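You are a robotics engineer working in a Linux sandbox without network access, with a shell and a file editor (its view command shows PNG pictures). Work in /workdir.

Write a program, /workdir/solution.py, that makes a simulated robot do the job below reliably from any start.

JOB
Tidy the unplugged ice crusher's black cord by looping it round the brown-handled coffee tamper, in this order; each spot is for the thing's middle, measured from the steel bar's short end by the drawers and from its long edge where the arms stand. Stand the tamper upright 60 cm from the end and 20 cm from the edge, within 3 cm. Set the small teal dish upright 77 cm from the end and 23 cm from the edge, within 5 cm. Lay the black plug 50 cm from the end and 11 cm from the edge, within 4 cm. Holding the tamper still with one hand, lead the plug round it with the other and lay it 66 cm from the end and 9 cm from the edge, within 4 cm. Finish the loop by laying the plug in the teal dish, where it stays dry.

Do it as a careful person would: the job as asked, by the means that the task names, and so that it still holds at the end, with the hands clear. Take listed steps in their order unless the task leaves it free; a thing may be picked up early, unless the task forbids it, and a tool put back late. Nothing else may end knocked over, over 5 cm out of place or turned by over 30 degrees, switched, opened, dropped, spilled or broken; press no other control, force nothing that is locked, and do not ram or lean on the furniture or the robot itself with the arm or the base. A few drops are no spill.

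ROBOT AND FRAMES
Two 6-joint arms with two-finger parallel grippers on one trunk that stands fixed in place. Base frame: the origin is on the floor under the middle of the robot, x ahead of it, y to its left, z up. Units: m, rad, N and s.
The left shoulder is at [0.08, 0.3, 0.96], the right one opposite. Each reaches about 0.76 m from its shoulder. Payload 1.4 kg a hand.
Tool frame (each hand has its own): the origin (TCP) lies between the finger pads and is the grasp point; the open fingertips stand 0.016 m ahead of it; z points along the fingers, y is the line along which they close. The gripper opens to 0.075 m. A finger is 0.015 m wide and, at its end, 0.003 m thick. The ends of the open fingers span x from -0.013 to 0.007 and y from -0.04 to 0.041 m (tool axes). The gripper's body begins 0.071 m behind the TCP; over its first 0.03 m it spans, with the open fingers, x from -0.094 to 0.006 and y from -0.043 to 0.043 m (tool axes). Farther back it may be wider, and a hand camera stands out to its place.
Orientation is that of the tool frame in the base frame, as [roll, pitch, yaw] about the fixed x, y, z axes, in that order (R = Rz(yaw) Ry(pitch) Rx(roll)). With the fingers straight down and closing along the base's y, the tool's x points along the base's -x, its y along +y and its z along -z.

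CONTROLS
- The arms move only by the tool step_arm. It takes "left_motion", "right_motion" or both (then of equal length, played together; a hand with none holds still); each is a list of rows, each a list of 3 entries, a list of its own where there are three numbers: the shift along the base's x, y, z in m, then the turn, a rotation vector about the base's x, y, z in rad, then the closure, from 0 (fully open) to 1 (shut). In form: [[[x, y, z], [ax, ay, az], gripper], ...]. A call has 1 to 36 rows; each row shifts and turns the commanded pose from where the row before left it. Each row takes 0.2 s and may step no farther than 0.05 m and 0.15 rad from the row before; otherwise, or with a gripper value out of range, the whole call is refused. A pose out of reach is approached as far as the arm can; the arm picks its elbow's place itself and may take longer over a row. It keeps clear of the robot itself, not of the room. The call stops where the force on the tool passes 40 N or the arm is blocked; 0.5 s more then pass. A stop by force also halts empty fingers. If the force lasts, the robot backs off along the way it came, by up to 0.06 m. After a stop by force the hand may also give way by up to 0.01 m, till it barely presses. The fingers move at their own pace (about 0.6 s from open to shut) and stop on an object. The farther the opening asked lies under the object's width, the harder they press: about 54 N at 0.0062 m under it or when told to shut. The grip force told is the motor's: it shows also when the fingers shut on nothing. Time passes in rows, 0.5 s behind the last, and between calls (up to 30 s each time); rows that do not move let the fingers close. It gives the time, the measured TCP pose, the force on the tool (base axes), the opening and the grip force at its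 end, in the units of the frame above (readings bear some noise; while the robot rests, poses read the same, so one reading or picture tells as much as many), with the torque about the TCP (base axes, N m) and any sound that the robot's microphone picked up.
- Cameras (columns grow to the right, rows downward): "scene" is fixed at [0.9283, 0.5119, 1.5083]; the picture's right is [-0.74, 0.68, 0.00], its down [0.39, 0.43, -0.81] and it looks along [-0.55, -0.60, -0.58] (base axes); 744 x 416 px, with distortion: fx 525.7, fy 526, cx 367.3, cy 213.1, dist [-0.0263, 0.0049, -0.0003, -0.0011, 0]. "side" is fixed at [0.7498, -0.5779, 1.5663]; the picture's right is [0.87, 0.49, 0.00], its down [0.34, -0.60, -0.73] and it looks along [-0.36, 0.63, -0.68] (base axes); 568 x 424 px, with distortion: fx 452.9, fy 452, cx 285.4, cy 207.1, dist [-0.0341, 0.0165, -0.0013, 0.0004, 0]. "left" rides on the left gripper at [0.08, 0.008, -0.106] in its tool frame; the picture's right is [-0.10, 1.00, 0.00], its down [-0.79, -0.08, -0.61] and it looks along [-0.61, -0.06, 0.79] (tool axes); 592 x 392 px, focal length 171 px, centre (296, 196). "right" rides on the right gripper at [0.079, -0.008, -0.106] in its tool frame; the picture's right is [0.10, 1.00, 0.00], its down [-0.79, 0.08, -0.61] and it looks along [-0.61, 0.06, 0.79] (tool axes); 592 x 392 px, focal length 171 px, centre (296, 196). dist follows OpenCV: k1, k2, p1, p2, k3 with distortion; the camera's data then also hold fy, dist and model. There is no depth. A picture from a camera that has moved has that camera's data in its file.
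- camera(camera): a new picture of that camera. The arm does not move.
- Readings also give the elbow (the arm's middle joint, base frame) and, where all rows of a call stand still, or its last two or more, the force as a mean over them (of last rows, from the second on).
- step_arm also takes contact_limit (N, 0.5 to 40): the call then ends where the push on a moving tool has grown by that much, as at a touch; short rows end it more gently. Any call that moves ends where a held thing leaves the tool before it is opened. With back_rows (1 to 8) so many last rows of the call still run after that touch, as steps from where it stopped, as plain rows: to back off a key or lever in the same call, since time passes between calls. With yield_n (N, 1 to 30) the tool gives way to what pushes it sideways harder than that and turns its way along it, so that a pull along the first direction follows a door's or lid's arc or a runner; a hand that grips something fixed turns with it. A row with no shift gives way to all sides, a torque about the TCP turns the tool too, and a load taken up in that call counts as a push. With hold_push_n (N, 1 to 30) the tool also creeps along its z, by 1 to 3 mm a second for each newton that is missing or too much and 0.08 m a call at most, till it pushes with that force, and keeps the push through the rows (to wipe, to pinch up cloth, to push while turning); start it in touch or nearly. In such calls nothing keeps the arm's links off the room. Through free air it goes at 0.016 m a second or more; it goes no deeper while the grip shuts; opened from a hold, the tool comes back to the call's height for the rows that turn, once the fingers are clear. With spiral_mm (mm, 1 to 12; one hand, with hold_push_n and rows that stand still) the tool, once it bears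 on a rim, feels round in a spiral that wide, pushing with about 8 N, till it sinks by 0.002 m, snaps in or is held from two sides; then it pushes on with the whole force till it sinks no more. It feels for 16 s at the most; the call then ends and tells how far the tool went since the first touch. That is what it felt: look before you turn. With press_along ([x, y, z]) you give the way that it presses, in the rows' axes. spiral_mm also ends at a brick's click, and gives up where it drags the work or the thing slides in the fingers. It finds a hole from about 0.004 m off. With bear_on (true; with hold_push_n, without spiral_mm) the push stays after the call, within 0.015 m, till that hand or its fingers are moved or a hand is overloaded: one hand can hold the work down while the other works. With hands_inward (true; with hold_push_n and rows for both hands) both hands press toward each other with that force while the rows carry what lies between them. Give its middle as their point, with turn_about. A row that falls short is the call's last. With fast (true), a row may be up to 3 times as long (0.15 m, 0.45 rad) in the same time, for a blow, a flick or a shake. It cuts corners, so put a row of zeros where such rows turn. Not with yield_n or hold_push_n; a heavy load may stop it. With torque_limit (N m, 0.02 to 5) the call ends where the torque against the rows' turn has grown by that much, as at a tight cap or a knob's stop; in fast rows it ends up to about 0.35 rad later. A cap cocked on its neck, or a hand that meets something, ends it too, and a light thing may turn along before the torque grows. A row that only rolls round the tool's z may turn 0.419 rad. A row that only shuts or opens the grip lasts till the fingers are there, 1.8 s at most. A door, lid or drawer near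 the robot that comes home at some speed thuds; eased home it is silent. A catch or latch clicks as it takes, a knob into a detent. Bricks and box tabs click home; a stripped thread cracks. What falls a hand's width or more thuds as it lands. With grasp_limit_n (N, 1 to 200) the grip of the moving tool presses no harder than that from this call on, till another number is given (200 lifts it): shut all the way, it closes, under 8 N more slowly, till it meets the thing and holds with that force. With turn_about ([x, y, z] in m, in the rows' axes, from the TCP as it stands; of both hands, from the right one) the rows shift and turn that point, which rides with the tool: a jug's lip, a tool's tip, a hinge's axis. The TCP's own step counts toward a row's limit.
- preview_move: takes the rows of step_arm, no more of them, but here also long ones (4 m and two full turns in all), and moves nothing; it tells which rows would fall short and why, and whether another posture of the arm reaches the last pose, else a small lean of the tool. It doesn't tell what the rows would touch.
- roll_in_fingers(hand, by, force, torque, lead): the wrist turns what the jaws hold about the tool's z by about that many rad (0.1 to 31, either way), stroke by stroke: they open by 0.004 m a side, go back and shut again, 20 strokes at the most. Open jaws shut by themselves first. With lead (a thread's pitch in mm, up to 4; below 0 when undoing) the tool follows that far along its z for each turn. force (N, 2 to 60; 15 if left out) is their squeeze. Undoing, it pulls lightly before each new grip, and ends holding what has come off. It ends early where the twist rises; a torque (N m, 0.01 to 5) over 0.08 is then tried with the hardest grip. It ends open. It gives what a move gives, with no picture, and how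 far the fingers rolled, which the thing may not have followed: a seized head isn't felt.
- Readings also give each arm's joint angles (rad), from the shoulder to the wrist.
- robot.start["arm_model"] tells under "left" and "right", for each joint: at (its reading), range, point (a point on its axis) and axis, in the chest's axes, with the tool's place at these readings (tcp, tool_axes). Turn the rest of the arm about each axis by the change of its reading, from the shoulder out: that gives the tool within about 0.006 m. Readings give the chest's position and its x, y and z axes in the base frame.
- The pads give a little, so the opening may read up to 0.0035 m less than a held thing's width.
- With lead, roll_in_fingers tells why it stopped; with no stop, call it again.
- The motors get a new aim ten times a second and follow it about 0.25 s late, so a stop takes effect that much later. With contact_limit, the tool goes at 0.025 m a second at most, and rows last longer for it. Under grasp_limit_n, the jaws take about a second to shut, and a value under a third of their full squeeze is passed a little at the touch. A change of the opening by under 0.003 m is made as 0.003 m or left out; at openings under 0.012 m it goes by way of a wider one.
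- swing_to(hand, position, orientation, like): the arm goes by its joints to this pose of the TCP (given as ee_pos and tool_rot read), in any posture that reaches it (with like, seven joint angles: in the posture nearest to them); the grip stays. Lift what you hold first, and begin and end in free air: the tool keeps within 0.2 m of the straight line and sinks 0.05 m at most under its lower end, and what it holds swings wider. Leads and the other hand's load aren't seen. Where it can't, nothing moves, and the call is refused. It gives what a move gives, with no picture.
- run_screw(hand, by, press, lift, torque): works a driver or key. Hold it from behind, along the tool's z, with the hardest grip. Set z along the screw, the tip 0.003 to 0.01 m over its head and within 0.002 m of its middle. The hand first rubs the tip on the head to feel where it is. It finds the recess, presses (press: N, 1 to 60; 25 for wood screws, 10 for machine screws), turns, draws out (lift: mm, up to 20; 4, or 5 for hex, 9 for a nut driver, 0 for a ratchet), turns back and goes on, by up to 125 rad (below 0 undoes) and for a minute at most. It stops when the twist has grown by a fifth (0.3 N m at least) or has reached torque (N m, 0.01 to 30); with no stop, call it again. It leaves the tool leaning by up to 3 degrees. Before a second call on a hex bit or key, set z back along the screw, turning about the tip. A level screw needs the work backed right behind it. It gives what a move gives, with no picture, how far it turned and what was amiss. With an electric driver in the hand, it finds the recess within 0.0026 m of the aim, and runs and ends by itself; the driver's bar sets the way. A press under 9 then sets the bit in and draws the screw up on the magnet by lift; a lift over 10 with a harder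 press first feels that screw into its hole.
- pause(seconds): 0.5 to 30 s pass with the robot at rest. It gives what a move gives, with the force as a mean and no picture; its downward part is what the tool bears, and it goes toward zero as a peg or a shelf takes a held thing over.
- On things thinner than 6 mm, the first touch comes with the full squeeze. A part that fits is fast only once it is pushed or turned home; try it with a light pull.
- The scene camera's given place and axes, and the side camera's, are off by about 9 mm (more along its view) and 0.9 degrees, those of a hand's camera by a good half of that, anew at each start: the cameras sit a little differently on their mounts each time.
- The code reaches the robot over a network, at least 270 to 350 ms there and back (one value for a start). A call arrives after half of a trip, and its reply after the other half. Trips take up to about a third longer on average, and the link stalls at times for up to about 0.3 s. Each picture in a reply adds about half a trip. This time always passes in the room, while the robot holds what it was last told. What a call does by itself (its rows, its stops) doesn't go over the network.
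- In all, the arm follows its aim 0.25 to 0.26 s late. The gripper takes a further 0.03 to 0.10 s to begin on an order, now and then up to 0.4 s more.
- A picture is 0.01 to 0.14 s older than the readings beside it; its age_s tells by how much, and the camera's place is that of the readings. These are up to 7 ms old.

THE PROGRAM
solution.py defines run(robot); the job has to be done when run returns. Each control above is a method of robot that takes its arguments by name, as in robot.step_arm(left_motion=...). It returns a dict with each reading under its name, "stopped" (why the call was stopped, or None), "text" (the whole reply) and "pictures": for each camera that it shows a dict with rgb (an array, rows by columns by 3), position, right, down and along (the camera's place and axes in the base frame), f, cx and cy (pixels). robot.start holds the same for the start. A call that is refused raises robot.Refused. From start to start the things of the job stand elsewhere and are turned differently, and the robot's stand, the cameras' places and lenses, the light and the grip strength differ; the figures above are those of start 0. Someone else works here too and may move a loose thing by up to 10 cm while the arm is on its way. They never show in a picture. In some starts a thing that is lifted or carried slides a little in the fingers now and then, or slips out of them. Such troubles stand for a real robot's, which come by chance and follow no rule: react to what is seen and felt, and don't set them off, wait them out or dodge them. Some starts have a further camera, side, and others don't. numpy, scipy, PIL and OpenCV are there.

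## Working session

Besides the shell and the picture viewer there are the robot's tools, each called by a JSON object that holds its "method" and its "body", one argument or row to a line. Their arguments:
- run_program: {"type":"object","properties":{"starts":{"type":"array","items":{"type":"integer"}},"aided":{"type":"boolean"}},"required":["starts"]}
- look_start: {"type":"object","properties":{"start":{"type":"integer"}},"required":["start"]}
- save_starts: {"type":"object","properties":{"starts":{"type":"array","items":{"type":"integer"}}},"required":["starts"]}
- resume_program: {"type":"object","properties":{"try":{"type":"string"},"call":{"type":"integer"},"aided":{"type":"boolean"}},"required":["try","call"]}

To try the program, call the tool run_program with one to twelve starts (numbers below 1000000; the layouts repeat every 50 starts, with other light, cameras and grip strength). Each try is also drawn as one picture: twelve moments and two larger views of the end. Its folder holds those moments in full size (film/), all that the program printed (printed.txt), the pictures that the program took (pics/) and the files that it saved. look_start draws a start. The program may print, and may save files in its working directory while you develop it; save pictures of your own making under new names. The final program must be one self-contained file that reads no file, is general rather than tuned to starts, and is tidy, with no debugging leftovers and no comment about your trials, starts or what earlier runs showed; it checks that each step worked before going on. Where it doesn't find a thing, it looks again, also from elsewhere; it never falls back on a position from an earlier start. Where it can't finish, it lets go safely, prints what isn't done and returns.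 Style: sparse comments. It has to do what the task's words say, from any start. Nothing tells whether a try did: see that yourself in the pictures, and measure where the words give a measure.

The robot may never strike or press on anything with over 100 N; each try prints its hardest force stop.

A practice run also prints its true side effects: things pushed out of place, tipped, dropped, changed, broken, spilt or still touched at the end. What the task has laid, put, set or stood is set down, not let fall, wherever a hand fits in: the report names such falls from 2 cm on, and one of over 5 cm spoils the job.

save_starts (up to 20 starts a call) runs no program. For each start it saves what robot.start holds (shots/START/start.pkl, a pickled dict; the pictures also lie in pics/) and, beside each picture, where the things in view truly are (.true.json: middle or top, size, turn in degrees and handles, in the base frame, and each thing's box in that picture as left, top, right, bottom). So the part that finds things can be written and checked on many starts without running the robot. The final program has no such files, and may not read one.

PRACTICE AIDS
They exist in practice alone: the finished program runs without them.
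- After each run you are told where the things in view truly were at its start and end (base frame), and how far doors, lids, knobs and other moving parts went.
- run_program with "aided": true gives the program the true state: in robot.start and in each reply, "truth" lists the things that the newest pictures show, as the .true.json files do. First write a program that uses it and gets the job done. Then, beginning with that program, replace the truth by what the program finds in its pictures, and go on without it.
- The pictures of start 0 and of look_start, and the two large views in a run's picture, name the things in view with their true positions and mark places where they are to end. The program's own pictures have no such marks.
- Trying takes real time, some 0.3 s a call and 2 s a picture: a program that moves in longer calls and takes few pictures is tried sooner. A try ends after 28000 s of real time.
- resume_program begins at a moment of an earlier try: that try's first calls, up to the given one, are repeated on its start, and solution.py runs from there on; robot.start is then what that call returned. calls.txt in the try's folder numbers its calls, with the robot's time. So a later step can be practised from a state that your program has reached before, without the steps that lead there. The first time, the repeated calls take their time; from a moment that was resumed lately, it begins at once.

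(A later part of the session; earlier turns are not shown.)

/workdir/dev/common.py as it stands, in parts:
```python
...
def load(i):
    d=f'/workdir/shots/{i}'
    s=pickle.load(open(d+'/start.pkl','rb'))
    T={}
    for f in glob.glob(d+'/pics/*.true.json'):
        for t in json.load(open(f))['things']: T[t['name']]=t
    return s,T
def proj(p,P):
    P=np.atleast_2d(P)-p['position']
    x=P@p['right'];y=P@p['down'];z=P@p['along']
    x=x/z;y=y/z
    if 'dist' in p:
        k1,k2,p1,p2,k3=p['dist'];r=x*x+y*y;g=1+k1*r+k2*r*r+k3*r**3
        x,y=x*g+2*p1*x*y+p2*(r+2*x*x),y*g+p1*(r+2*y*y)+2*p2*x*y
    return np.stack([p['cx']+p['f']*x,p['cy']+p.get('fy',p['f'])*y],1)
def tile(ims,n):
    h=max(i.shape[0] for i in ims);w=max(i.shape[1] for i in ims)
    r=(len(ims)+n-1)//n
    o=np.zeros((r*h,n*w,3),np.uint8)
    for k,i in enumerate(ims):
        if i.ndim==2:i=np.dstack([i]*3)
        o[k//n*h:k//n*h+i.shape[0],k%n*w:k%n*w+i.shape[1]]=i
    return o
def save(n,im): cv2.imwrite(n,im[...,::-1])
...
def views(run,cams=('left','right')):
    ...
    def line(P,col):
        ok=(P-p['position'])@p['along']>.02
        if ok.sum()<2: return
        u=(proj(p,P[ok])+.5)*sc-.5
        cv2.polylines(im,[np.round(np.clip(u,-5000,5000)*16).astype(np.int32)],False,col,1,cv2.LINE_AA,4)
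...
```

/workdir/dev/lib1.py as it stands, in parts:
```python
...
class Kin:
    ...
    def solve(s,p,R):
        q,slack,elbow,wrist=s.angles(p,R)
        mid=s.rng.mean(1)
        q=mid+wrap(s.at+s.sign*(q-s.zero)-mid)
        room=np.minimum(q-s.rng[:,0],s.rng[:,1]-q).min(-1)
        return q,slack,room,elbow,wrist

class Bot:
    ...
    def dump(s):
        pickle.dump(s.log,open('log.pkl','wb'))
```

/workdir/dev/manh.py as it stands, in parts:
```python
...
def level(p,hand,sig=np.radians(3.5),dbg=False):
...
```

{"method": "run_program", "body": {
  "starts": [9],
  "aided": true
}}

```text
start 9: the program ran to its end; ended at 47 s after 26 calls; force stops 0; side effects: none; picture: runs/013_start9/film.png
truly, at the start (base frame, m): coffee tamper middle [0.464, 0.089, 0.944], turned 176.0 degrees; steel bar top top [0.73, 0.45, 0.9], turned -90.0 degrees; olive dish middle [0.41, 0.3, 0.918], turned 99.0 degrees; ice crusher plug middle [0.515, -0.277, 0.921], turned -179.0 degrees; copper jigger middle [0.45, -0.4, 0.943], turned 90.0 degrees; ice crusher cord middle [0.562, -0.123, 0.915]; spoon drawer middle [0.573, -0.4, 0.722], slid to 0.0 (shut 0.0, open 0.46); ice maker flap middle [0.341, 0.665, 0.671], turned to -0.0 degrees (shut 0.0, open 95.0); juice cupboard door middle [0.36, 0.139, 0.474], turned to 0.0 degrees (shut 0.0, open 105.0)
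truly, at the end (base frame, m): coffee tamper middle [0.464, 0.089, 0.944], turned 176.0 degrees; steel bar top top [0.73, 0.45, 0.9], turned -90.0 degrees; olive dish middle [0.41, 0.3, 0.918], turned 99.0 degrees; ice crusher plug middle [0.454, -0.332, 0.921], turned -64.0 degrees; copper jigger middle [0.45, -0.4, 0.943], turned 90.0 degrees; ice crusher cord middle [0.612, -0.235, 0.964]; teaspoon middle [0.442, -0.275, 0.692], turned -78.0 degrees
truly, parts that move: spoon drawer slides from 0 (shut) to 460 (open) mm: 0 at the start, 0 to 0 on the way, 0 at the end; ice maker flap turns from 0 (shut) to 95 (open) degrees: -0 at the start, -0 to -0 on the way, -0 at the end; juice cupboard door turns from 0 (shut) to 105 (open) degrees: 0 at the start, 0 to 0 on the way, 0 at the end
stopped in [0.151  0.6208 0.0199]
w 0.0045
120 None 0.0045
arc 120 plug [154 428  16] th 72 tilt 45 tamper [109 782] dish [ 55 993]
120 None 0.0157
arc 120 plug [150 382  20] th 144 tilt 90 tamper [109 782] dish [ 55 993]
165 None 0.0045
arc 165 plug [100 396  20] th 95 tilt 90 tamper [109 782] dish [ 55 993]
end plug [ 99 361  21] th 206 tilt 180 tamper [109 782] dish [ 55 993]
```

```bash
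cd /workdir; grep -E "fit|reach" runs/013_start9/notes.txt | cut -c1-110; python - <<'E'
import sys; sys.path.insert(0,'dev')
from common import *
V=views('013',('scene','side','left','right'))
for v in V:
    T=v['T'];c=np.array(T['steel bar top']['top'])+[-.375,-1.143,0]
    if v['cam']=='scene': print(v['tag'],((np.array(T['ice crusher cord']['corners'])-c)*1000).round().astype(int).tolist(),T['ice crusher cord']['top_z'])
ims=[v['pic']['rgb'][40:330,60:480] if v['cam']=='scene' else v['pic']['rgb'][130:420,148:] if v['cam']=='side' else v['pic']['rgb'][::-1,::-1][80:370,80:500] for v in V[-8:-1]]
save('view/m.png',tile(ims,3))
E
```

```text
fit 0.0 [0. 0. 0.] [ 25.  30.  84.  32.  81. -12.]
fit 0.11 [  0. -12.   0.] [23. 24. 87. 27. 75. -8.]
fit 0.243 [  0. -12. -12.] [18. 23. 81. 29. 70.  8.]
fit 0.252 [  0. -12. -12.] [12. 26. 73. 33. 56. 13.]
fit 0.238 [  0. -12. -12.] [ 5. 30. 68. 31. 43. 20.]
fit 0.289 [  0. -12. -12.] [-1. 34. 67. 21. 30. 32.]
fit 0.262 [-12. -12. -12.] [-6. 40. 56. 31. 27. 30.]
fit 0.312 [-24. -12. -12.] [-10.  45.  50.  36.  25.  29.]
fit 0.277 [-24. -12. -12.] [-9. 44. 54. 33. 25. 29.]
fit 0.159 [-12. -12. -12.] [-9. 40. 59. 29. 29. 27.]
fit 0.126 [  0. -12. -12.] [-8. 37. 64. 25. 33. 27.]
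fit 0.173 [ 12. -12. -12.] [-7. 33. 70. 20. 38. 27.]
fit 0.302 [ 24. -12. -12.] [-6. 29. 75. 17. 44. 27.]
fit 0.496 [ 24. -12. -12.] [-2. 27. 70. 28. 60. 17.]
fit 0.417 [ 24. -12.   0.] [ 1. 29. 64. 36. 67.  1.]
fit 0.395 [ 24. -12.   0.] [ 6. 26. 66. 35. 85. -3.]
fit 0.217 [ 12. -12.   0.] [10. 28. 63. 39. 96. -9.]
fit 0.07 [  0. -12.   0.] [ 10.  31.  59.  42.  99. -13.]
fit 0.084 [  0. -12.   0.] [  6.  31.  58.  43.  91. -10.]
fit 0.083 [  0. -12.   0.] [ 3. 32. 58. 43. 83. -8.]
fit 0.082 [  0. -12.   0.] [-1. 33. 59. 42. 75. -6.]
fit 0.082 [  0. -12.   0.] [-4. 34. 61. 41. 67. -4.]
fit 0.082 [  0. -12.   0.] [-8. 36. 63. 38. 60. -2.]
fit 0.236 [  0.   0. -12.] [-9. 42. 53. 48. 62. 12.]
  step right 3 t 39.3 [0.6119, -0.2946, 1.0058] F [0.0, 0.5, -1.1] w 0.05 0.0  right hand out of reach, approa
start [[135, 609, 9], [159, 447, 28], [325, 523, 50], [230, 628, 5]] 0.95
arc 120 [[158, 441, 45], [158, 441, 45], [325, 523, 50], [306, 569, 65]] 1.074
arc 120 [[159, 375, 50], [159, 375, 50], [325, 523, 50], [293, 575, 58]] 1.054
arc 165 [[100, 385, 50], [100, 385, 50], [325, 523, 50], [309, 562, 44]] 1.013
let go [[126, 374, 10], [126, 374, 10], [325, 523, 50], [305, 564, 46]] 1.008
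end [[126, 374, 10], [126, 374, 10], [325, 523, 50], [305, 564, 46]] 1.008
```

View /workdir/view/m.png

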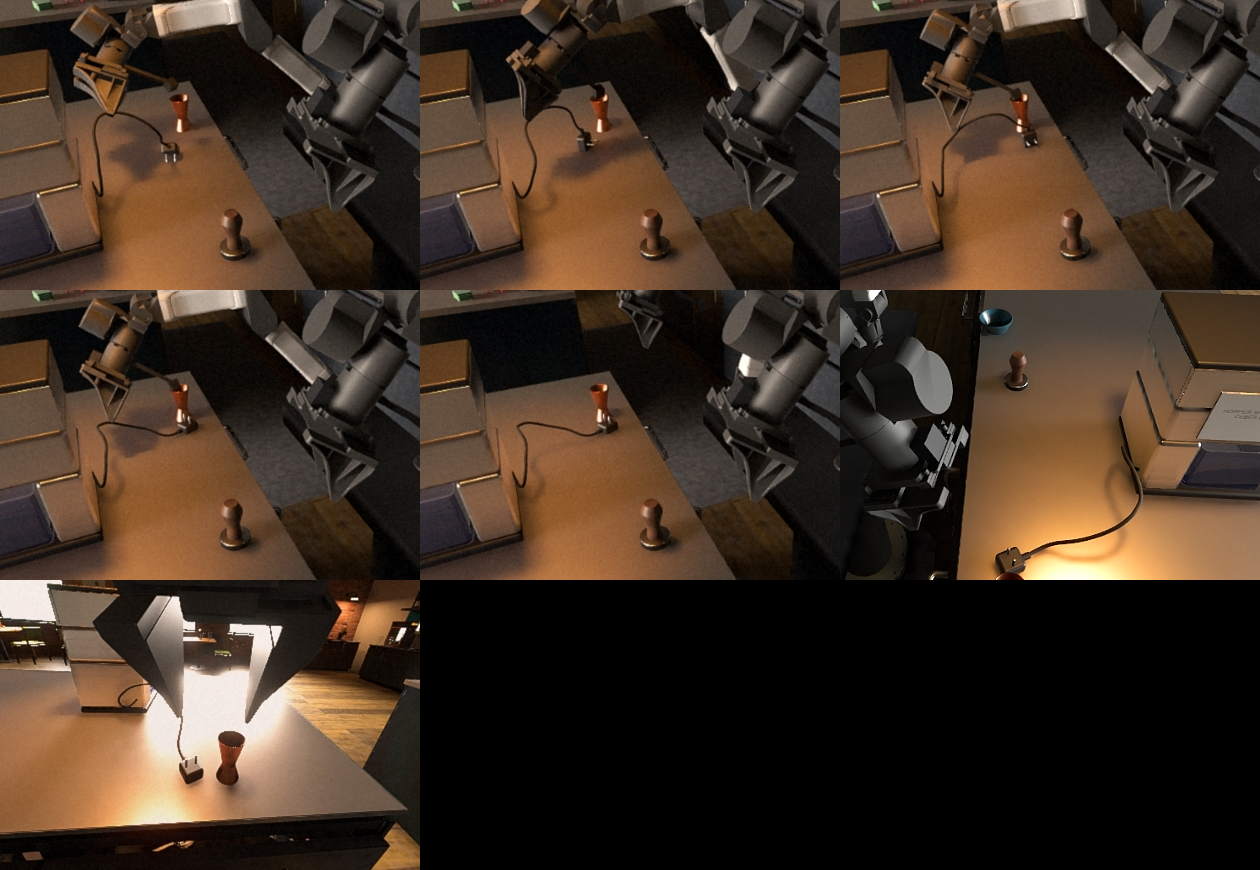

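```bash
cd /workdir && cat > dev/shapes.py <<'E'
# plausible rest shapes from the truth's extreme points
import sys; sys.path.insert(0,'/workdir/dev')
from common import *
from scipy import optimize
N=20
def cordtruth(T):
    c=np.array(T['steel bar top']['top'])+[-.375,-1.143,0]
    t=T['ice crusher cord'];p=T['ice crusher plug']
    return np.array(t['corners'])-c,np.array(t['centre'])-c,t['top_z']-.9,np.array(p['centre'])-c,np.radians(p['yaw']-90),p['tilt']
def fit(T,rng):
    C,m,top,pc,ph,tilt=cordtruth(T);A=np.array([.325,.523,.05])
    e=np.array([np.cos(ph),np.sin(ph),-.11]);e/=np.linalg.norm(e)
    body=pc+[0,0,.01];E=body+.031*e
    def nodes(v):
        d=np.c_[np.cos(v[:N])*np.cos(v[N:2*N]),np.sin(v[:N])*np.cos(v[N:2*N]),np.sin(v[N:2*N])]
        return np.vstack([A,A+np.cumsum(d*v[-1]/N,0)]),d
    def res(v):
        X,d=nodes(v);k=np.diff(np.vstack([d,-e]),axis=0)
        F=np.vstack([X,(X[1:]+X[:-1])/2]);dist=np.linalg.norm(F[:,None]-C,axis=-1).min(0)
        return np.r_[(X[-1]-E)*2,(X.mean(0)-m)*1.,(X.min(0)[:2]-C.min(0)[:2])*.7,(X.max(0)[:2]-C.max(0)[:2])*.7,dist*.5,(X[:,2].max()-top)*.7,np.minimum(X[:,2]-.004,0)*1.5,
          k.ravel()*.006,np.diff(k,axis=0).ravel()*.012,(v[-1]-.4)*.2,k[-1]*.01]
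    best=None
    for tr in range(10):
        tot=(ph+np.pi)%(2*np.pi)+2*np.pi*[0,0,1,-1,0][tr%5];a0=np.pi+rng.normal()*.7
        s=np.linspace(0,1,N);v=np.r_[a0+(tot-a0)*s+rng.normal()*np.sin(np.pi*s),rng.normal(size=N)*.1+(top>.06)*np.sin(2*np.pi*s)*.6,.4]
        r=optimize.least_squares(res,v,max_nfev=40)
        if best is None or r.cost<best.cost: best=r
    X,d=nodes(best.x);return dict(X=X,body=body,e=e,cost=best.cost,L=best.x[-1],top=top)
if __name__=='__main__':
    out={};rng=np.random.default_rng(0)
    for i in range(50):
        s,T=load(i)
        if 'ice crusher cord' not in T or 'ice crusher plug' not in T: print('no',i);continue
        out[i]=fit(T,rng);o=out[i];print(i,round(o['L'],3),round(o['cost']*1e6),round(o['top'],3),end=' | ',flush=True)
    pickle.dump(out,open('/workdir/dev/shapes.pkl','wb'))
E
timeout 570 python dev/shapes.py
```

```text
0 0.415 52 0.05 | 1 0.429 91 0.05 | no 2
3 0.413 138 0.066 | 4 0.407 188 0.093 | 5 0.415 84 0.05 | 6 0.429 79 0.05 | 7 0.413 101 0.05 | 8 0.437 75 0.05 | 9 0.416 52 0.05 | 10 0.425 49 0.05 | 11 0.394 123 0.05 | 12 0.403 185 0.097 | 13 0.407 72 0.05 | 14 0.422 39 0.05 | 15 0.412 99 0.05 | 16 0.423 123 0.115 | 17 0.412 153 0.05 | 18 0.425 46 0.05 | 19 0.418 88 0.05 | 20 0.429 70 0.05 | 21 0.4 244 0.05 | 22 0.424 79 0.05 | 23 0.423 45 0.05 | 24 0.423 96 0.05 | 25 0.427 48 0.05 | 26 0.407 90 0.05 | 27 0.402 216 0.05 | 28 0.393 233 0.05 | 29 0.421 108 0.109 | 30 0.427 97 0.05 | 31 0.431 102 0.05 | 32 0.42 61 0.05 | 33 0.416 115 0.05 | 34 0.416 48 0.05 | 35 0.406 58 0.05 | 36 0.427 56 0.05 | 37 0.415 168 0.05 | 38 0.399 106 0.05 | 39 0.422 49 0.05 | 40 0.414 45 0.05 | 41 0.413 78 0.05 | 42 0.403 134 0.05 | 43 0.42 163 0.05 | 44 0.416 140 0.05 | 45 0.423 121 0.05 | 46 0.407 101 0.102 | 47 0.409 104 0.05 | 48 0.416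 126 0.05 | 49 0.412 142 0.05 | 
```

```bash
cd /workdir && cat > dev/rod.py <<'E'
import numpy as np, pickle, cv2
from scipy.spatial.transform import Rotation as Rot
SH=pickle.load(open('/workdir/dev/shapes.pkl','rb'))
Z=np.array([0,0,1.])
def rv(v): return Rot.from_rotvec(v).as_matrix()
def lg(R): return Rot.from_matrix(R).as_rotvec()
def skew(v):
    S=np.zeros(v.shape+(3,));S[...,0,1]=-v[...,2];S[...,0,2]=v[...,1];S[...,1,2]=-v[...,0];return S-np.swapaxes(S,-1,-2)
def unit(v): return v/np.maximum(np.linalg.norm(v,axis=-1,keepdims=True),1e-12)
PP=np.array([(a*.014,b*.016,c*.008) for a in(-1,1) for b in(-1,1) for c in(-1,1)]+[(a*.0095,-.003,-.029) for a in(-1,1)]+[(0,0,0)])
PR=np.r_[np.full(8,.004),.002,.002,.001]
def polydist(q,P):
    a,b=P[:-1],P[1:];t=np.clip(((q[:,None]-a)*(b-a)).sum(-1)/((b-a)**2).sum(-1),0,1)
    v=q[:,None]-a-t[...,None]*(b-a);d=np.linalg.norm(v,axis=-1);k=d.argmin(1);i=np.arange(len(q))
    return d[i,k],unit(v[i,k])
TAMP=np.array([(.0235,-.01),(.0235,.010),(.009,.010),(.007,.038),(.014,.068),(.007,.084),(0,.084)])
HELD=np.array([(.0235,-.01),(.0235,.010),(.009,.010),(.007,.038),(.016,.06),(.03,.10),(.06,.2)])
DISH=np.array([(0,.003),(.026,.003),(.042,.034)])
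class Rod:
    # forces in plug weights
    def __init__(s,i,EI=.003,w=.15,mu=.6,ktw=1.):
        o=SH[i];X=o['X'];s.A=X[0];s.N=len(X)-1;e=o['e'];lat=unit(np.cross(e,Z));s.R0=np.c_[lat,e,np.cross(lat,e)]
        s.t=np.vstack([np.diff(X,axis=0),-.031*e]);s.D=np.tile(np.eye(3),(s.N+1,1,1));s.k=np.full(s.N+1,EI/(o['L']/s.N));s.mu=mu
        s.seg=np.r_[np.arange(s.N),np.arange(s.N),np.full(len(PP),s.N)]
        s.loc=np.vstack([s.t[:-1],s.t[:-1]/2,s.t[-1]+PP@s.R0.T]);s.r=np.r_[np.full(2*s.N,.0035),PR]
        s.w=np.r_[np.zeros(s.N),np.full(s.N,w/s.N),np.zeros(len(PP)-1),1.]
        s.mask=(np.arange(s.N+1)[None]<s.seg[:,None]);s.grip=None;s.tamper=None;s.dish=None;s.held=False;s.pin=None
        s.P=s.points(s.D)[0];s.F={}
    def points(s,D):
        v=np.einsum('nij,nj->ni',D,s.t);X=np.vstack([s.A,s.A+np.cumsum(v,0)]);l=np.einsum('nij,nj->ni',D[s.seg],s.loc)
        return X[s.seg]+l,v,l
    @property
    def X(s): return np.vstack([s.A,s.P[:s.N]])
    @property
    def plug(s): return s.P[-1].copy(),s.D[-1]@s.R0
    def contacts(s,P):
        out=[('top',np.arange(len(P)),P[:,2]-s.r,np.tile(Z,(len(P),1)))]
        q=np.c_[P[:,0]-.329,.495-P[:,1],P[:,1]-.685];o=np.c_[np.maximum(-q[:,0],0),np.maximum(q[:,1],0),np.maximum(q[:,2],0)]
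        d=np.linalg.norm(o,axis=1);n=unit(np.c_[-o[:,0],o[:,2]-o[:,1],0*d]);ins=d==0;n[ins]=[-1,0,0];d[ins]=-q[ins,0]
        out.append(('box',np.arange(len(P)),d-s.r,n))
        for name,c,prof,r in(('tamper',s.tamper,HELD if s.held else TAMP,.004),('dish',s.dish,DISH,.003)):
            if c is None: continue
            h=P[:,:2]-c;rr=np.linalg.norm(h,axis=1);i=np.nonzero(rr<.08)[0]
            if not len(i): continue
            d,n=polydist(np.c_[rr[i],P[i,2]],prof)
            out.append((name,i,d-r-s.r[i],np.c_[unit(h[i])*n[:,:1],n[:,1]]))
        res=[]
        for name,i,d,n in out:
            k=d<0
            if k.any(): res.append((name,i[k],d[k],n[k]))
        return res
    def step(s,its=4,lim=.0025):
        P0=s.P.copy();KC=1500.;n3=3*(s.N+1)
        for it in range(its):
            P,v,l=s.points(s.D)
            J=-skew(v)[None]*s.mask[:,:,None,None];J[np.arange(len(P)),s.seg]=-skew(l);J=J.transpose(0,2,1,3).reshape(len(P),3,n3)
            f=-s.w[:,None]*Z;K=np.zeros((len(P),3,3));s.F={}
            visc=np.r_[np.full(2*s.N,.02),np.full(len(PP),.5)];K+=visc[:,None,None]*np.eye(3);f=f-visc[:,None]*(P-P0)
            for name,i,d,n in s.contacts(P):
                kc=np.where(i<2*s.N,KC*.15,KC);Nf=-kc*d;nn=n[:,:,None]*n[:,None];Tn=np.eye(3)-nn;u=np.einsum('nij,nj->ni',Tn,P[i]-P0[i])
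                kt=s.mu*Nf/np.maximum(np.linalg.norm(u,axis=1),1e-5);g=Nf[:,None]*n-kt[:,None]*u
                f[i]+=g;K[i]+=kc[:,None,None]*nn+kt[:,None,None]*Tn;s.F[name]=-g.sum(0)
            if s.pin is not None: i,p=s.pin[:2];f[i]+=300*(p-P[i]);K[i]+=300*np.eye(3)
            if s.grip is not None: f[-1]+=3000*(s.grip[0]-P[-1]);K[-1]+=3000*np.eye(3)
            g=np.einsum('nij,ni->j',J,f);H=J.reshape(-1,n3).T@(K@J).reshape(-1,n3)
            Dp=np.concatenate([np.eye(3)[None],s.D[:-1]]);m=s.k[:,None]*lg(s.D@Dp.transpose(0,2,1))
            g+=(np.vstack([m[1:],np.zeros(3)])-m).ravel()
            Lp=np.diag(s.k+np.r_[s.k[1:],0])-np.diag(s.k[1:],1)-np.diag(s.k[1:],-1);H+=np.kron(Lp+np.eye(s.N+1)*s.k[0]*.004,np.eye(3))
            if s.grip is not None: g[-3:]+=5*lg(s.grip[1]@(s.D[-1]@s.R0).T);H[-3:,-3:]+=5*np.eye(3)
            if s.pin is not None: j=s.seg[s.pin[0]];g[3*j:3*j+3]+=2*lg(s.pin[2]@s.D[j].T);H[3*j:3*j+3,3*j:3*j+3]+=2*np.eye(3)
            d=np.linalg.solve(H,g);mv=np.linalg.norm(J@d,axis=1).max();d*=min(1,lim/max(mv,1e-9))
            s.D=rv(d.reshape(-1,3))@s.D
        s.P=s.points(s.D)[0];return np.linalg.norm(s.P-P0,axis=1).max()
    def settle(s,n=250):
        q=0
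        for i in range(n):
            q=q+1 if s.step(3)<4e-5 else 0
            if q>4: break
    def energy(s):
        Dp=np.concatenate([np.eye(3)[None],s.D[:-1]]);return (s.k*(lg(s.D@Dp.transpose(0,2,1))**2).sum(1)).sum()/2
    def move(s,p,turn=(0,0,0),bow=0,R=None,n=None):
        p0,R0=s.plug if s.grip is None else s.grip;p=np.array(p,float);turn=np.array(turn,float) if R is None else lg(R@R0.T)
        n=n or int(max(np.linalg.norm(p-p0)/.003,np.linalg.norm(turn)/.04,2));side=np.cross(Z,unit((p-p0)*[1,1,0]));s.maxF=0
        for t in np.linspace(0,1,n+1)[1:]:
            s.grip=(p0+t*(p-p0)+bow*4*t*(1-t)*side,rv(turn*t)@R0);s.step()
            s.maxF=max(s.maxF,np.linalg.norm(s.F.get('tamper',np.zeros(3))[:2]))
    def rest_height(s,R): return (PR-(PP@R.T)[:,2]).max()
    def lay(s,xy,turn=(0,0,0),lift=.012,bow=0,floor=0,release=True):
        p,R=s.plug;R1=rv(turn)@R;h=s.rest_height(R1)+floor
        s.move(p+lift*Z);s.move(np.r_[xy,max(h+lift-floor,p[2]+lift)],turn,bow);f=s.maxF;s.move(np.r_[xy,h]);s.maxF=max(f,s.maxF);s.settle(20)
        if release: s.grip=None;s.settle()
    def tell(s):
        p,R=s.plug;return f"{(p*1000).round().astype(int)} th {np.degrees(np.arctan2(R[1,1],R[0,1])):.0f} up {R[2].round(1)} top {s.X[:,2].max():.3f} Ft {np.linalg.norm(s.F.get('tamper',np.zeros(3))[:2]):.2f}"
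    def draw(s,txt='',res=.0025):
        im=np.full((150,220,3),235,np.uint8);f=lambda p:np.round(np.stack([(.85-p[...,1])/res,(.36-p[...,0])/res],-1)*16).astype(np.int32)
        cv2.rectangle(im,tuple(f(np.array([.325,.495]))//16),tuple(f(np.array([.4,.685]))//16),(150,150,150),-1);cv2.line(im,(0,138),(220,138),(0,0,0),1)
        for c,r,col in((s.tamper,.0275,(150,80,0)),(s.dish,.045,(0,150,150)),((.095,.293),.023,(255,120,0))):
            if c is not None: cv2.circle(im,tuple(f(np.array(c))),int(r/res*16),col,1,16,4)
        X=s.X
        for a,b in zip(X,X[1:]): h=min(1,a[2]/.12);cv2.line(im,tuple(f(a)),tuple(f(b)),(int(255*h),0,int(500*h*(1-h))),2,16,4)
        p,R=s.plug;cv2.fillConvexPoly(im,cv2.convexHull(f(p+1.25*PP[:8]@R.T)),(0,0,0) if R[2,2]>.7 else (0,170,0) if R[2,2]<-.7 else (220,200,0),16,4)
        cv2.putText(im,txt,(2,148),0,.38,(0,0,200),1);return im
E
cat > dev/r1.py <<'E'
import sys,time; sys.path.insert(0,'/workdir/dev')
from rod import *
from common import tile,save
for EI in(.0007,.002,.005):
    t=time.time();r=Rod(0,EI);r.settle();print('EI',EI,r.tell())
    for xy,th,obs in(((.11,.497),59,'109 493 49'),((.112,.497),32,'112 493 48'),((.056,.386),76,'61 392 43'),((.203,.419),28,'204 419 82'),((.144,.424),70,'144 424 63'),((.099,.653),-2,'80 638 1'),((.232,.769),-17,'124 801 -33')):
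        R=r.plug[1];r.lay(xy,Z*(np.radians(th)-np.arctan2(R[1,1],R[0,1])));print('   ',r.tell(),'|',obs)
    print(time.time()-t)
E
python dev/r1.py
```

```text
EI 0.0007 [145 434  26] th 59 up [-0.  -0.5  0.9] top 0.050 Ft 0.00
    [111 497  26] th 57 up [-0.  -0.5  0.9] top 0.050 Ft 0.00 | 109 493 49
    [111 497  26] th 33 up [-0.  -0.5  0.9] top 0.050 Ft 0.00 | 112 493 48
    [ 59 386  26] th 63 up [-0.  -0.5  0.9] top 0.050 Ft 0.00 | 61 392 43
    [217 396  19] th 67 up [-1.  -0.   0.3] top 0.050 Ft 0.00 | 204 419 82
    [144 424  19] th 71 up [-1.  -0.   0.3] top 0.050 Ft 0.00 | 144 424 63
    [ 99 649  18] th 0 up [-1. -0.  0.] top 0.050 Ft 0.00 | 80 638 1
    [232 769  18] th -17 up [-1.  0.  0.] top 0.057 Ft 0.00 | 124 801 -33
1.5314438343048096
EI 0.002 [141 429  29] th 63 up [-0.  -0.3  1. ] top 0.050 Ft 0.00
    [110 497  29] th 57 up [-0.  -0.3  1. ] top 0.050 Ft 0.00 | 109 493 49
    [110 497  29] th 37 up [-0.  -0.3  1. ] top 0.050 Ft 0.00 | 112 493 48
    [ 62 388  28] th 54 up [-0.  -0.3  0.9] top 0.050 Ft 0.00 | 61 392 43
    [222 400  20] th 81 up [-1.  -0.   0.3] top 0.050 Ft 0.00 | 204 419 82
    [144 424  19] th 70 up [-1.  -0.   0.3] top 0.050 Ft 0.00 | 144 424 63
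    [ 99 653  19] th -2 up [-1.  -0.   0.3] top 0.050 Ft 0.00 | 80 638 1
    [213 769  25] th -46 up [-0.7  0.7 -0. ] top 0.101 Ft 0.00 | 124 801 -33
1.627411127090454
EI 0.005 [140 427  30] th 64 up [-0.  -0.2  1. ] top 0.050 Ft 0.00
    [111 497  30] th 50 up [-0.  -0.2  1. ] top 0.050 Ft 0.00 | 109 493 49
    [110 497  30] th 42 up [-0.  -0.2  1. ] top 0.050 Ft 0.00 | 112 493 48
    [ 63 389  29] th 47 up [-0.  -0.2  1. ] top 0.050 Ft 0.00 | 61 392 43
    [215 420  24] th 93 up [-0.7 -0.4  0.6] top 0.050 Ft 0.00 | 204 419 82
    [144 424  24] th 70 up [-0.7 -0.3  0.6] top 0.050 Ft 0.00 | 144 424 63
    [ 94 646  20] th 9 up [-0.9 -0.   0.3] top 0.062 Ft 0.00 | 80 638 1
    [210 769  25] th -57 up [-0.6  0.8 -0. ] top 0.117 Ft 0.00 | 124 801 -33
1.4096992015838623
```

```bash
cd /workdir && cat > dev/r1.py <<'E'
import sys,time; sys.path.insert(0,'/workdir/dev')
from rod import *
from common import tile,save
import itertools
OBS=(((.11,.497),59,(109,493,49)),((.112,.497),32,(112,493,48)),((.056,.386),76,(61,392,43)),((.203,.419),28,(204,419,82)),((.144,.424),70,(144,424,63)),((.099,.653),-2,(80,638,1)),((.232,.769),-17,(124,801,-33)))
for EI,w,mu in itertools.product((.005,.01,.02,.04),(.15,.8),(.5,1.)):
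    r=Rod(0,EI,w,mu);r.settle();o=[]
    for xy,th,obs in OBS:
        R=r.plug[1];r.lay(xy,Z*(np.radians(th)-np.arctan2(R[1,1],R[0,1])));p,R=r.plug
        o.append(f"{p[0]*1000-obs[0]:.0f},{p[1]*1000-obs[1]:.0f},{np.degrees(np.arctan2(R[1,1],R[0,1]))-obs[2]:.0f},t{np.degrees(np.arccos(R[2,2])):.0f}")
    print(EI,w,mu,' | '.join(o))
E
python dev/r1.py
```

```text
0.005 0.15 0.5 2,4,1,t9 | -2,4,-5,t10 | 2,-3,3,t13 | -12,-2,-4,t11 | 0,0,5,t11 | 16,16,3,t7 | 65,-23,15,t54
0.005 0.15 1.0 2,4,4,t9 | -2,4,-8,t9 | 1,-2,6,t13 | 12,-1,11,t55 | -0,0,7,t55 | 15,10,4,t67 | 83,-31,-38,t88
0.005 0.8 0.5 1,4,6,t12 | -3,3,-5,t10 | 1,-3,7,t14 | 10,-1,8,t52 | 0,-0,7,t52 | 19,15,2,t53 | 70,9,-6,t54
0.005 0.8 1.0 0,-5,3,t7 | -3,3,-2,t6 | 1,-2,8,t13 | 11,-0,9,t52 | 0,-0,7,t53 | 7,4,-11,t68 | 96,-10,26,t54
0.01 0.15 0.5 2,3,-1,t7 | -2,4,-3,t7 | 2,-3,1,t11 | -12,-2,-2,t9 | 0,0,4,t8 | 16,16,4,t5 | 28,-31,-11,t55
0.01 0.15 1.0 2,3,0,t7 | -2,4,-5,t7 | 2,-2,3,t11 | -12,-3,-4,t8 | 0,0,5,t9 | 16,15,3,t4 | 17,-113,42,t35
0.01 0.8 0.5 2,3,1,t9 | -3,3,-4,t9 | 2,-3,3,t12 | -12,-3,-2,t9 | 1,0,5,t10 | 16,15,3,t7 | 42,-14,6,t43
0.01 0.8 1.0 1,-5,3,t7 | -3,3,-3,t6 | 2,-2,5,t12 | -12,-4,-0,t7 | 0,-0,6,t8 | -17,-120,32,t8 | 167,60,-64,t139
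0.02 0.15 0.5 1,2,-2,t6 | -3,4,-2,t6 | 13,8,3,t9 | -11,-3,-1,t7 | 1,0,3,t7 | 9,13,3,t5 | -16,-6,-8,t5
0.02 0.15 1.0 2,3,-1,t6 | -2,4,-3,t6 | 3,-2,1,t10 | -12,-3,-2,t7 | 0,-0,4,t7 | 15,15,4,t4 | 26,-102,33,t40
0.02 0.8 0.5 2,3,-1,t7 | -3,3,-3,t8 | 4,-2,1,t10 | -12,-3,-3,t9 | 1,0,4,t9 | 15,15,4,t6 | -11,-3,-8,t6
0.02 0.8 1.0 1,3,1,t7 | -3,3,-4,t7 | 2,-2,2,t10 | -12,-4,-1,t7 | 0,0,5,t8 | 15,15,3,t5 | 1,-145,47,t3
0.04 0.15 0.5 0,1,-2,t6 | -4,2,-2,t6 | 32,26,8,t8 | -11,-3,-1,t7 | 1,-0,3,t7 | -16,-1,2,t6 | -25,-6,-9,t7
0.04 0.15 1.0 1,2,-2,t6 | -3,3,-2,t6 | 14,9,4,t9 | -12,-3,-1,t7 | 1,-0,3,t7 | 10,13,3,t4 | -21,-54,10,t9
0.04 0.8 0.5 1,2,-2,t6 | -3,3,-2,t7 | 25,16,6,t9 | -12,-3,-2,t8 | 1,-0,3,t7 | -4,7,2,t6 | -21,-4,-9,t8
0.04 0.8 1.0 1,2,-1,t6 | -3,3,-3,t6 | 4,-1,1,t9 | -12,-4,-2,t7 | 0,-0,4,t7 | 15,15,4,t5 | -25,-135,36,t4
```

```bash
cd /workdir && python - <<'E'
import sys; sys.path.insert(0,'dev')
from manh import *
ims=[]
for run,idx in(('013',(0,1,2,3)),('013',(-4,-3,-2,-1)),('012',(-4,-3,-2,-1))):
  V=views(run,('scene','side','left','right'))
  for i in idx:
    v=V[i];T=v['T'];c=np.array(T['steel bar top']['top'])+[-.375,-1.143,0]
    if v['tag']=='start' and v['cam'] in('left','right'): ims.append(np.zeros((300,300,3),np.uint8));continue
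    p=level(v['pic'],v['cam'] in('left','right'),np.radians(3.5 if v['cam'] in('left','right') else 1));P=c+[.3,.52,.07]
    u=proj(p,P)[0];h=int(.11*p['f']/((P-p['position'])@p['along']))
    im=cv2.getRectSubPix(p['rgb'],(2*h,2*h),tuple(u));im=cv2.resize(im,(300,300),interpolation=cv2.INTER_CUBIC)
    if v['cam'] in('left','right'): im=im[::-1,::-1].copy()
    ims.append((255*(im/255.)**.7).astype(np.uint8))
save('view/m.png',tile(ims,4))
E
```

```text
(no output)
```

View /workdir/view/m.png

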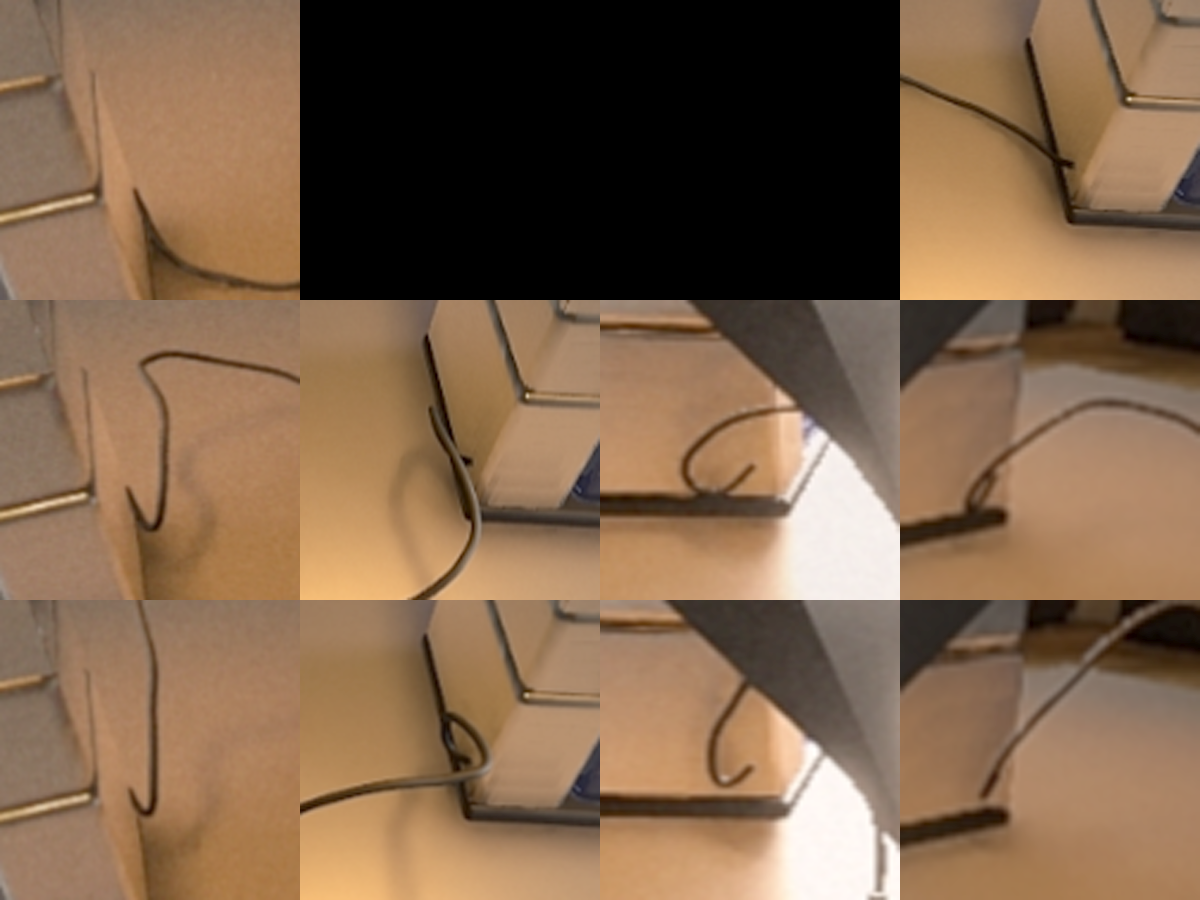

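```bash
cd /workdir && python - <<'E'
s=open('dev/rod.py').read()
s=s.replace("def __init__(s,i,EI=.003,w=.15,mu=.6,ktw=1.):","def __init__(s,i,EI=.02,w=.4,mu=.55,ky=10.):")
s=s.replace("s.P=s.points(s.D)[0];s.F={}\n","s.P=s.points(s.D)[0];s.F={};s.Q=s.D.copy();s.qy=ky*o['L']/s.N\n",1)
s=s.replace("m=s.k[:,None]*lg(s.D@Dp.transpose(0,2,1))\n","q=lg(s.D@(Dp@s.Q).transpose(0,2,1));a=np.linalg.norm(q,axis=1);m=(s.k*np.minimum(1,s.qy/np.maximum(a,1e-9)))[:,None]*q\n")
s=s.replace("        s.P=s.points(s.D)[0];return np.linalg","        Dp=np.concatenate([np.eye(3)[None],s.D[:-1]]);q=lg(s.D@(Dp@s.Q).transpose(0,2,1));a=np.linalg.norm(q,axis=1);s.Q=Dp.transpose(0,2,1)@rv(q*np.maximum(1-s.qy/np.maximum(a,1e-9),0)[:,None])@Dp@s.Q\n        s.P=s.points(s.D)[0];return np.linalg")
s=s.replace("lg(s.D@Dp.transpose(0,2,1))**2","lg(s.D@(Dp@s.Q).transpose(0,2,1))**2")
open('dev/rod.py','w').write(s)
E
grep -E "step right" runs/013_start9/notes.txt | cut -c1-70 | tail -9
cat > dev/r2.py <<'E'
import sys,time; sys.path.insert(0,'/workdir/dev')
from rod import *
import itertools
th=lambda r:np.degrees(np.arctan2(r.plug[1][1,1],r.plug[1][0,1]))
def st(r):
    X=r.X;p,R=r.plug;return f"p{(p*1000).round().astype(int)} t{np.degrees(np.arccos(R[2,2])):.0f} top{X[:,2].max()*1000:.0f} my{(X[X[:,1].argmax()]*1000).round().astype(int)}"
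def apex(r,anchor,yaw,sq,legs):
    i=np.linalg.norm(r.P[:2*r.N]-[.15,.62,.006],axis=1).argmin();p=r.P[i].copy();u=unit(np.array(anchor)-[.16,.416,.031]);D0=r.D[r.seg[i]].copy()
    for a0,a1,h0,h1,deep in legs:
        if deep: D0=None
        for a,h in zip(np.linspace(a0,a1,abs(a1-a0)+2),np.linspace(h0,h1,abs(a1-a0)+2)):
            Y=rv(-Z*np.radians(yaw)*a/180);v=p-anchor;v=v-(v-u*(v@u))*(sq*np.sin(np.radians(a))+deep);H=Y@rv(u*np.radians(h))
            if D0 is None:
                for _ in range(60): r.pin=(i,r.pin[1],r.D[r.seg[i]]);r.step()
                D0=H.T@r.D[r.seg[i]]
            r.pin=(i,anchor+Y@rv(u*np.radians(a))@v,H@D0);r.step()
    a=st(r);r.pin=None;r.settle();return a+' -> '+st(r)
print('obs 007: 45 33 33; 011 p[156 433] t63 top199 my[302 560 61] -> p[157 434] t45 top~160; 012 p[138 421] t90 top146 my[313 543 41] -> t90 top157..178 my[311 546 44]; 013 p[100 396] t90 top113 my[309 562 44] -> p[99 361] t180 top108 my[305 564 46]')
for EI,ky in itertools.product((.01,.02),(4,7,10,14,20,100)):
    r=Rod(9,EI,ky=ky);r.settle();o=[]
    for xy,t in(((.085,.41),-21),((.085,.405),-43),((.087,.408),-31)): r.lay(xy,Z*np.radians(t-th(r)));o.append(round(th(r)))
    print(EI,ky,o)
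    r=Rod(9,EI,ky=ky);r.settle();print('    ',apex(r,np.array([.325,.523,.05]),30,0,[(0,90,0,45,0)]))
    r=Rod(9,EI,ky=ky);r.settle();print('    ',apex(r,np.array([.325,.523,.05]),30,0,[(0,90,0,45,0),(90,130,45,60,0),(130,148,60,55,0)]))
    r=Rod(9,EI,ky=ky);r.settle();print('    ',apex(r,np.array([.312,.545,.044]),35,.1,[(0,120,0,65,0),(120,165,-5,20,.06)]))
E
python dev/r2.py
```

```text
  step right 3 t 18.5 [0.5052, -0.0726, 0.9209] F [-4.5, -2.1, -0.2] w
  step right 21 t 23.7 [0.6011, -0.2211, 1.0798] F [-6.5, 3.7, -1.3] w
  step right 3 t 26.2 [0.6007, -0.2195, 1.0809] F [1.5, 0.5, 1.3] w 0.
  step right 15 t 30.1 [0.6116, -0.2331, 1.0626] F [8.7, 0.9, 2.9] w 0
  step right 3 t 32.4 [0.6113, -0.2331, 1.063] F [3.9, -0.6, 1.5] w 0.
  step right 15 t 36.3 [0.6073, -0.296, 1.0019] F [-10.4, 3.1, -3.5] w
  step right 3 t 39.3 [0.6119, -0.2946, 1.0058] F [0.0, 0.5, -1.1] w 0
  step right 6 t 41.9 [0.5766, -0.3161, 1.0364] F [0.2, -0.1, -2.4] w 
  step right 8 t 44.4 [0.3282, -0.3498, 1.1112] F [2.7, -1.2, 3.8] w 0
obs 007: 45 33 33; 011 p[156 433] t63 top199 my[302 560 61] -> p[157 434] t45 top~160; 012 p[138 421] t90 top146 my[313 543 41] -> t90 top157..178 my[311 546 44]; 013 p[100 396] t90 top113 my[309 562 44] -> p[99 361] t180 top108 my[305 564 46]
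0.01 4 [1, -20, -20]
     p[164 462  24] t79 top210 my[273 574 146] -> p[159 472  21] t54 top173 my[236 617 145]
     p[166 440  18] t150 top171 my[325 523  50] -> p[171 437  18] t155 top167 my[325 523  50]
     p[160 395  19] t152 top114 my[307 560  47] -> p[169 396  12] t179 top111 my[307 559  47]
0.01 7 [10, -5, -7]
     p[174 460  25] t82 top209 my[284 573 127] -> p[170 469  22] t53 top160 my[218 625 145]
     p[187 394  19] t144 top171 my[318 524  70] -> p[184 406  21] t103 top199 my[301 532 107]
     p[158 408  24] t114 top120 my[306 559  46] -> p[158 419  21] t89 top159 my[303 560  60]
0.01 10 [21, 4, 4]
     p[172 449  29] t80 top209 my[284 573 126] -> p[166 464  26] t39 top127 my[214 644 116]
     p[187 376  19] t140 top172 my[317 526  69] -> p[184 392  20] t87 top195 my[287 544 121]
     p[158 405  23] t96 top121 my[302 555  50] -> p[152 421  22] t53 top153 my[269 577  86]
0.01 14 [37, 21, 21]
     p[172 450  29] t80 top207 my[281 572 122] -> p[162 478  31] t7 top50 my[203 678  50]
     p[187 377  19] t142 top174 my[315 528  68] -> p[181 403  21] t54 top175 my[252 573 136]
     p[163 393  24] t91 top123 my[281 548  68] -> p[125 439  29] t15 top50 my[187 629  44]
0.01 20 [62, 47, 48]
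     p[172 450  26] t80 top205 my[276 573 114] -> p[162 486  30] t9 top50 my[193 681   4]
     p[186 381  19] t143 top173 my[312 530  64] -> p[179 409  23] t48 top149 my[224 594 120]
     p[195 405  11] t175 top124 my[272 546  56] -> p[140 448  31] t7 top50 my[186 650   4]
0.01 100 [64, 63, 64]
     p[172 450  25] t80 top203 my[274 573 111] -> p[162 486  30] t8 top50 my[195 681   3]
     p[185 390  18] t149 top166 my[290 535  63] -> p[170 446  30] t9 top50 my[189 650   3]
     p[195 405  11] t176 top125 my[272 546  56] -> p[138 453  30] t9 top50 my[192 655   3]
0.02 4 [-1, -19, -19]
     p[173 451  27] t77 top209 my[275 574 147] -> p[170 460  21] t54 top177 my[237 608 151]
     p[183 393  20] t132 top175 my[325 523  50] -> p[182 400  21] t112 top193 my[319 524  70]
     p[160 407  22] t123 top120 my[309 560  53] -> p[161 412  22] t116 top143 my[310 561  49]
0.02 7 [11, -7, -6]
     p[171 424  40] t71 top208 my[285 574 128] -> p[165 437  25] t43 top150 my[226 616 132]
     p[184 349  20] t117 top178 my[318 525  70] -> p[181 360  21] t81 top194 my[301 532 107]
     p[158 407  23] t107 top125 my[306 559  53] -> p[157 418  21] t78 top164 my[302 563  66]
0.02 10 [22, 5, 6]
     p[171 426  39] t71 top207 my[284 574 126] -> p[163 443  28] t32 top121 my[204 634 112]
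     p[184 352  20] t117 top183 my[317 527  69] -> p[180 371  21] t60 top189 my[274 548 136]
     p[160 403  23] t93 top135 my[305 546  61] -> p[151 422  23] t51 top162 my[255 579 112]
0.02 14 [39, 22, 23]
     p[170 426  37] t71 top204 my[279 575 119] -> p[159 452  31] t12 top65 my[185 657  64]
     p[184 355  19] t118 top184 my[315 529  67] -> p[180 376  22] t52 top174 my[248 564 136]
     p[162 395  22] t80 top134 my[282 548  71] -> p[127 435  30] t5 top70 my[192 633  65]
0.02 20 [63, 49, 50]
     p[170 426  34] t71 top199 my[273 577 108] -> p[157 461  30] t8 top50 my[199 663   3]
     p[183 359  19] t121 top182 my[299 532  80] -> p[179 388  28] t37 top132 my[216 592 107]
     p[195 405  10] t177 top134 my[273 547  60] -> p[138 452  30] t7 top50 my[191 656   3]
0.02 100 [63, 63, 64]
     p[170 426  33] t71 top198 my[273 577 106] -> p[157 461  30] t7 top50 my[199 663   3]
     p[182 367  19] t127 top172 my[291 540  62] -> p[165 417  30] t8 top50 my[197 631   3]
     p[196 405  10] t177 top134 my[274 548  58] -> p[139 453  30] t8 top50 my[193 656   3]
```

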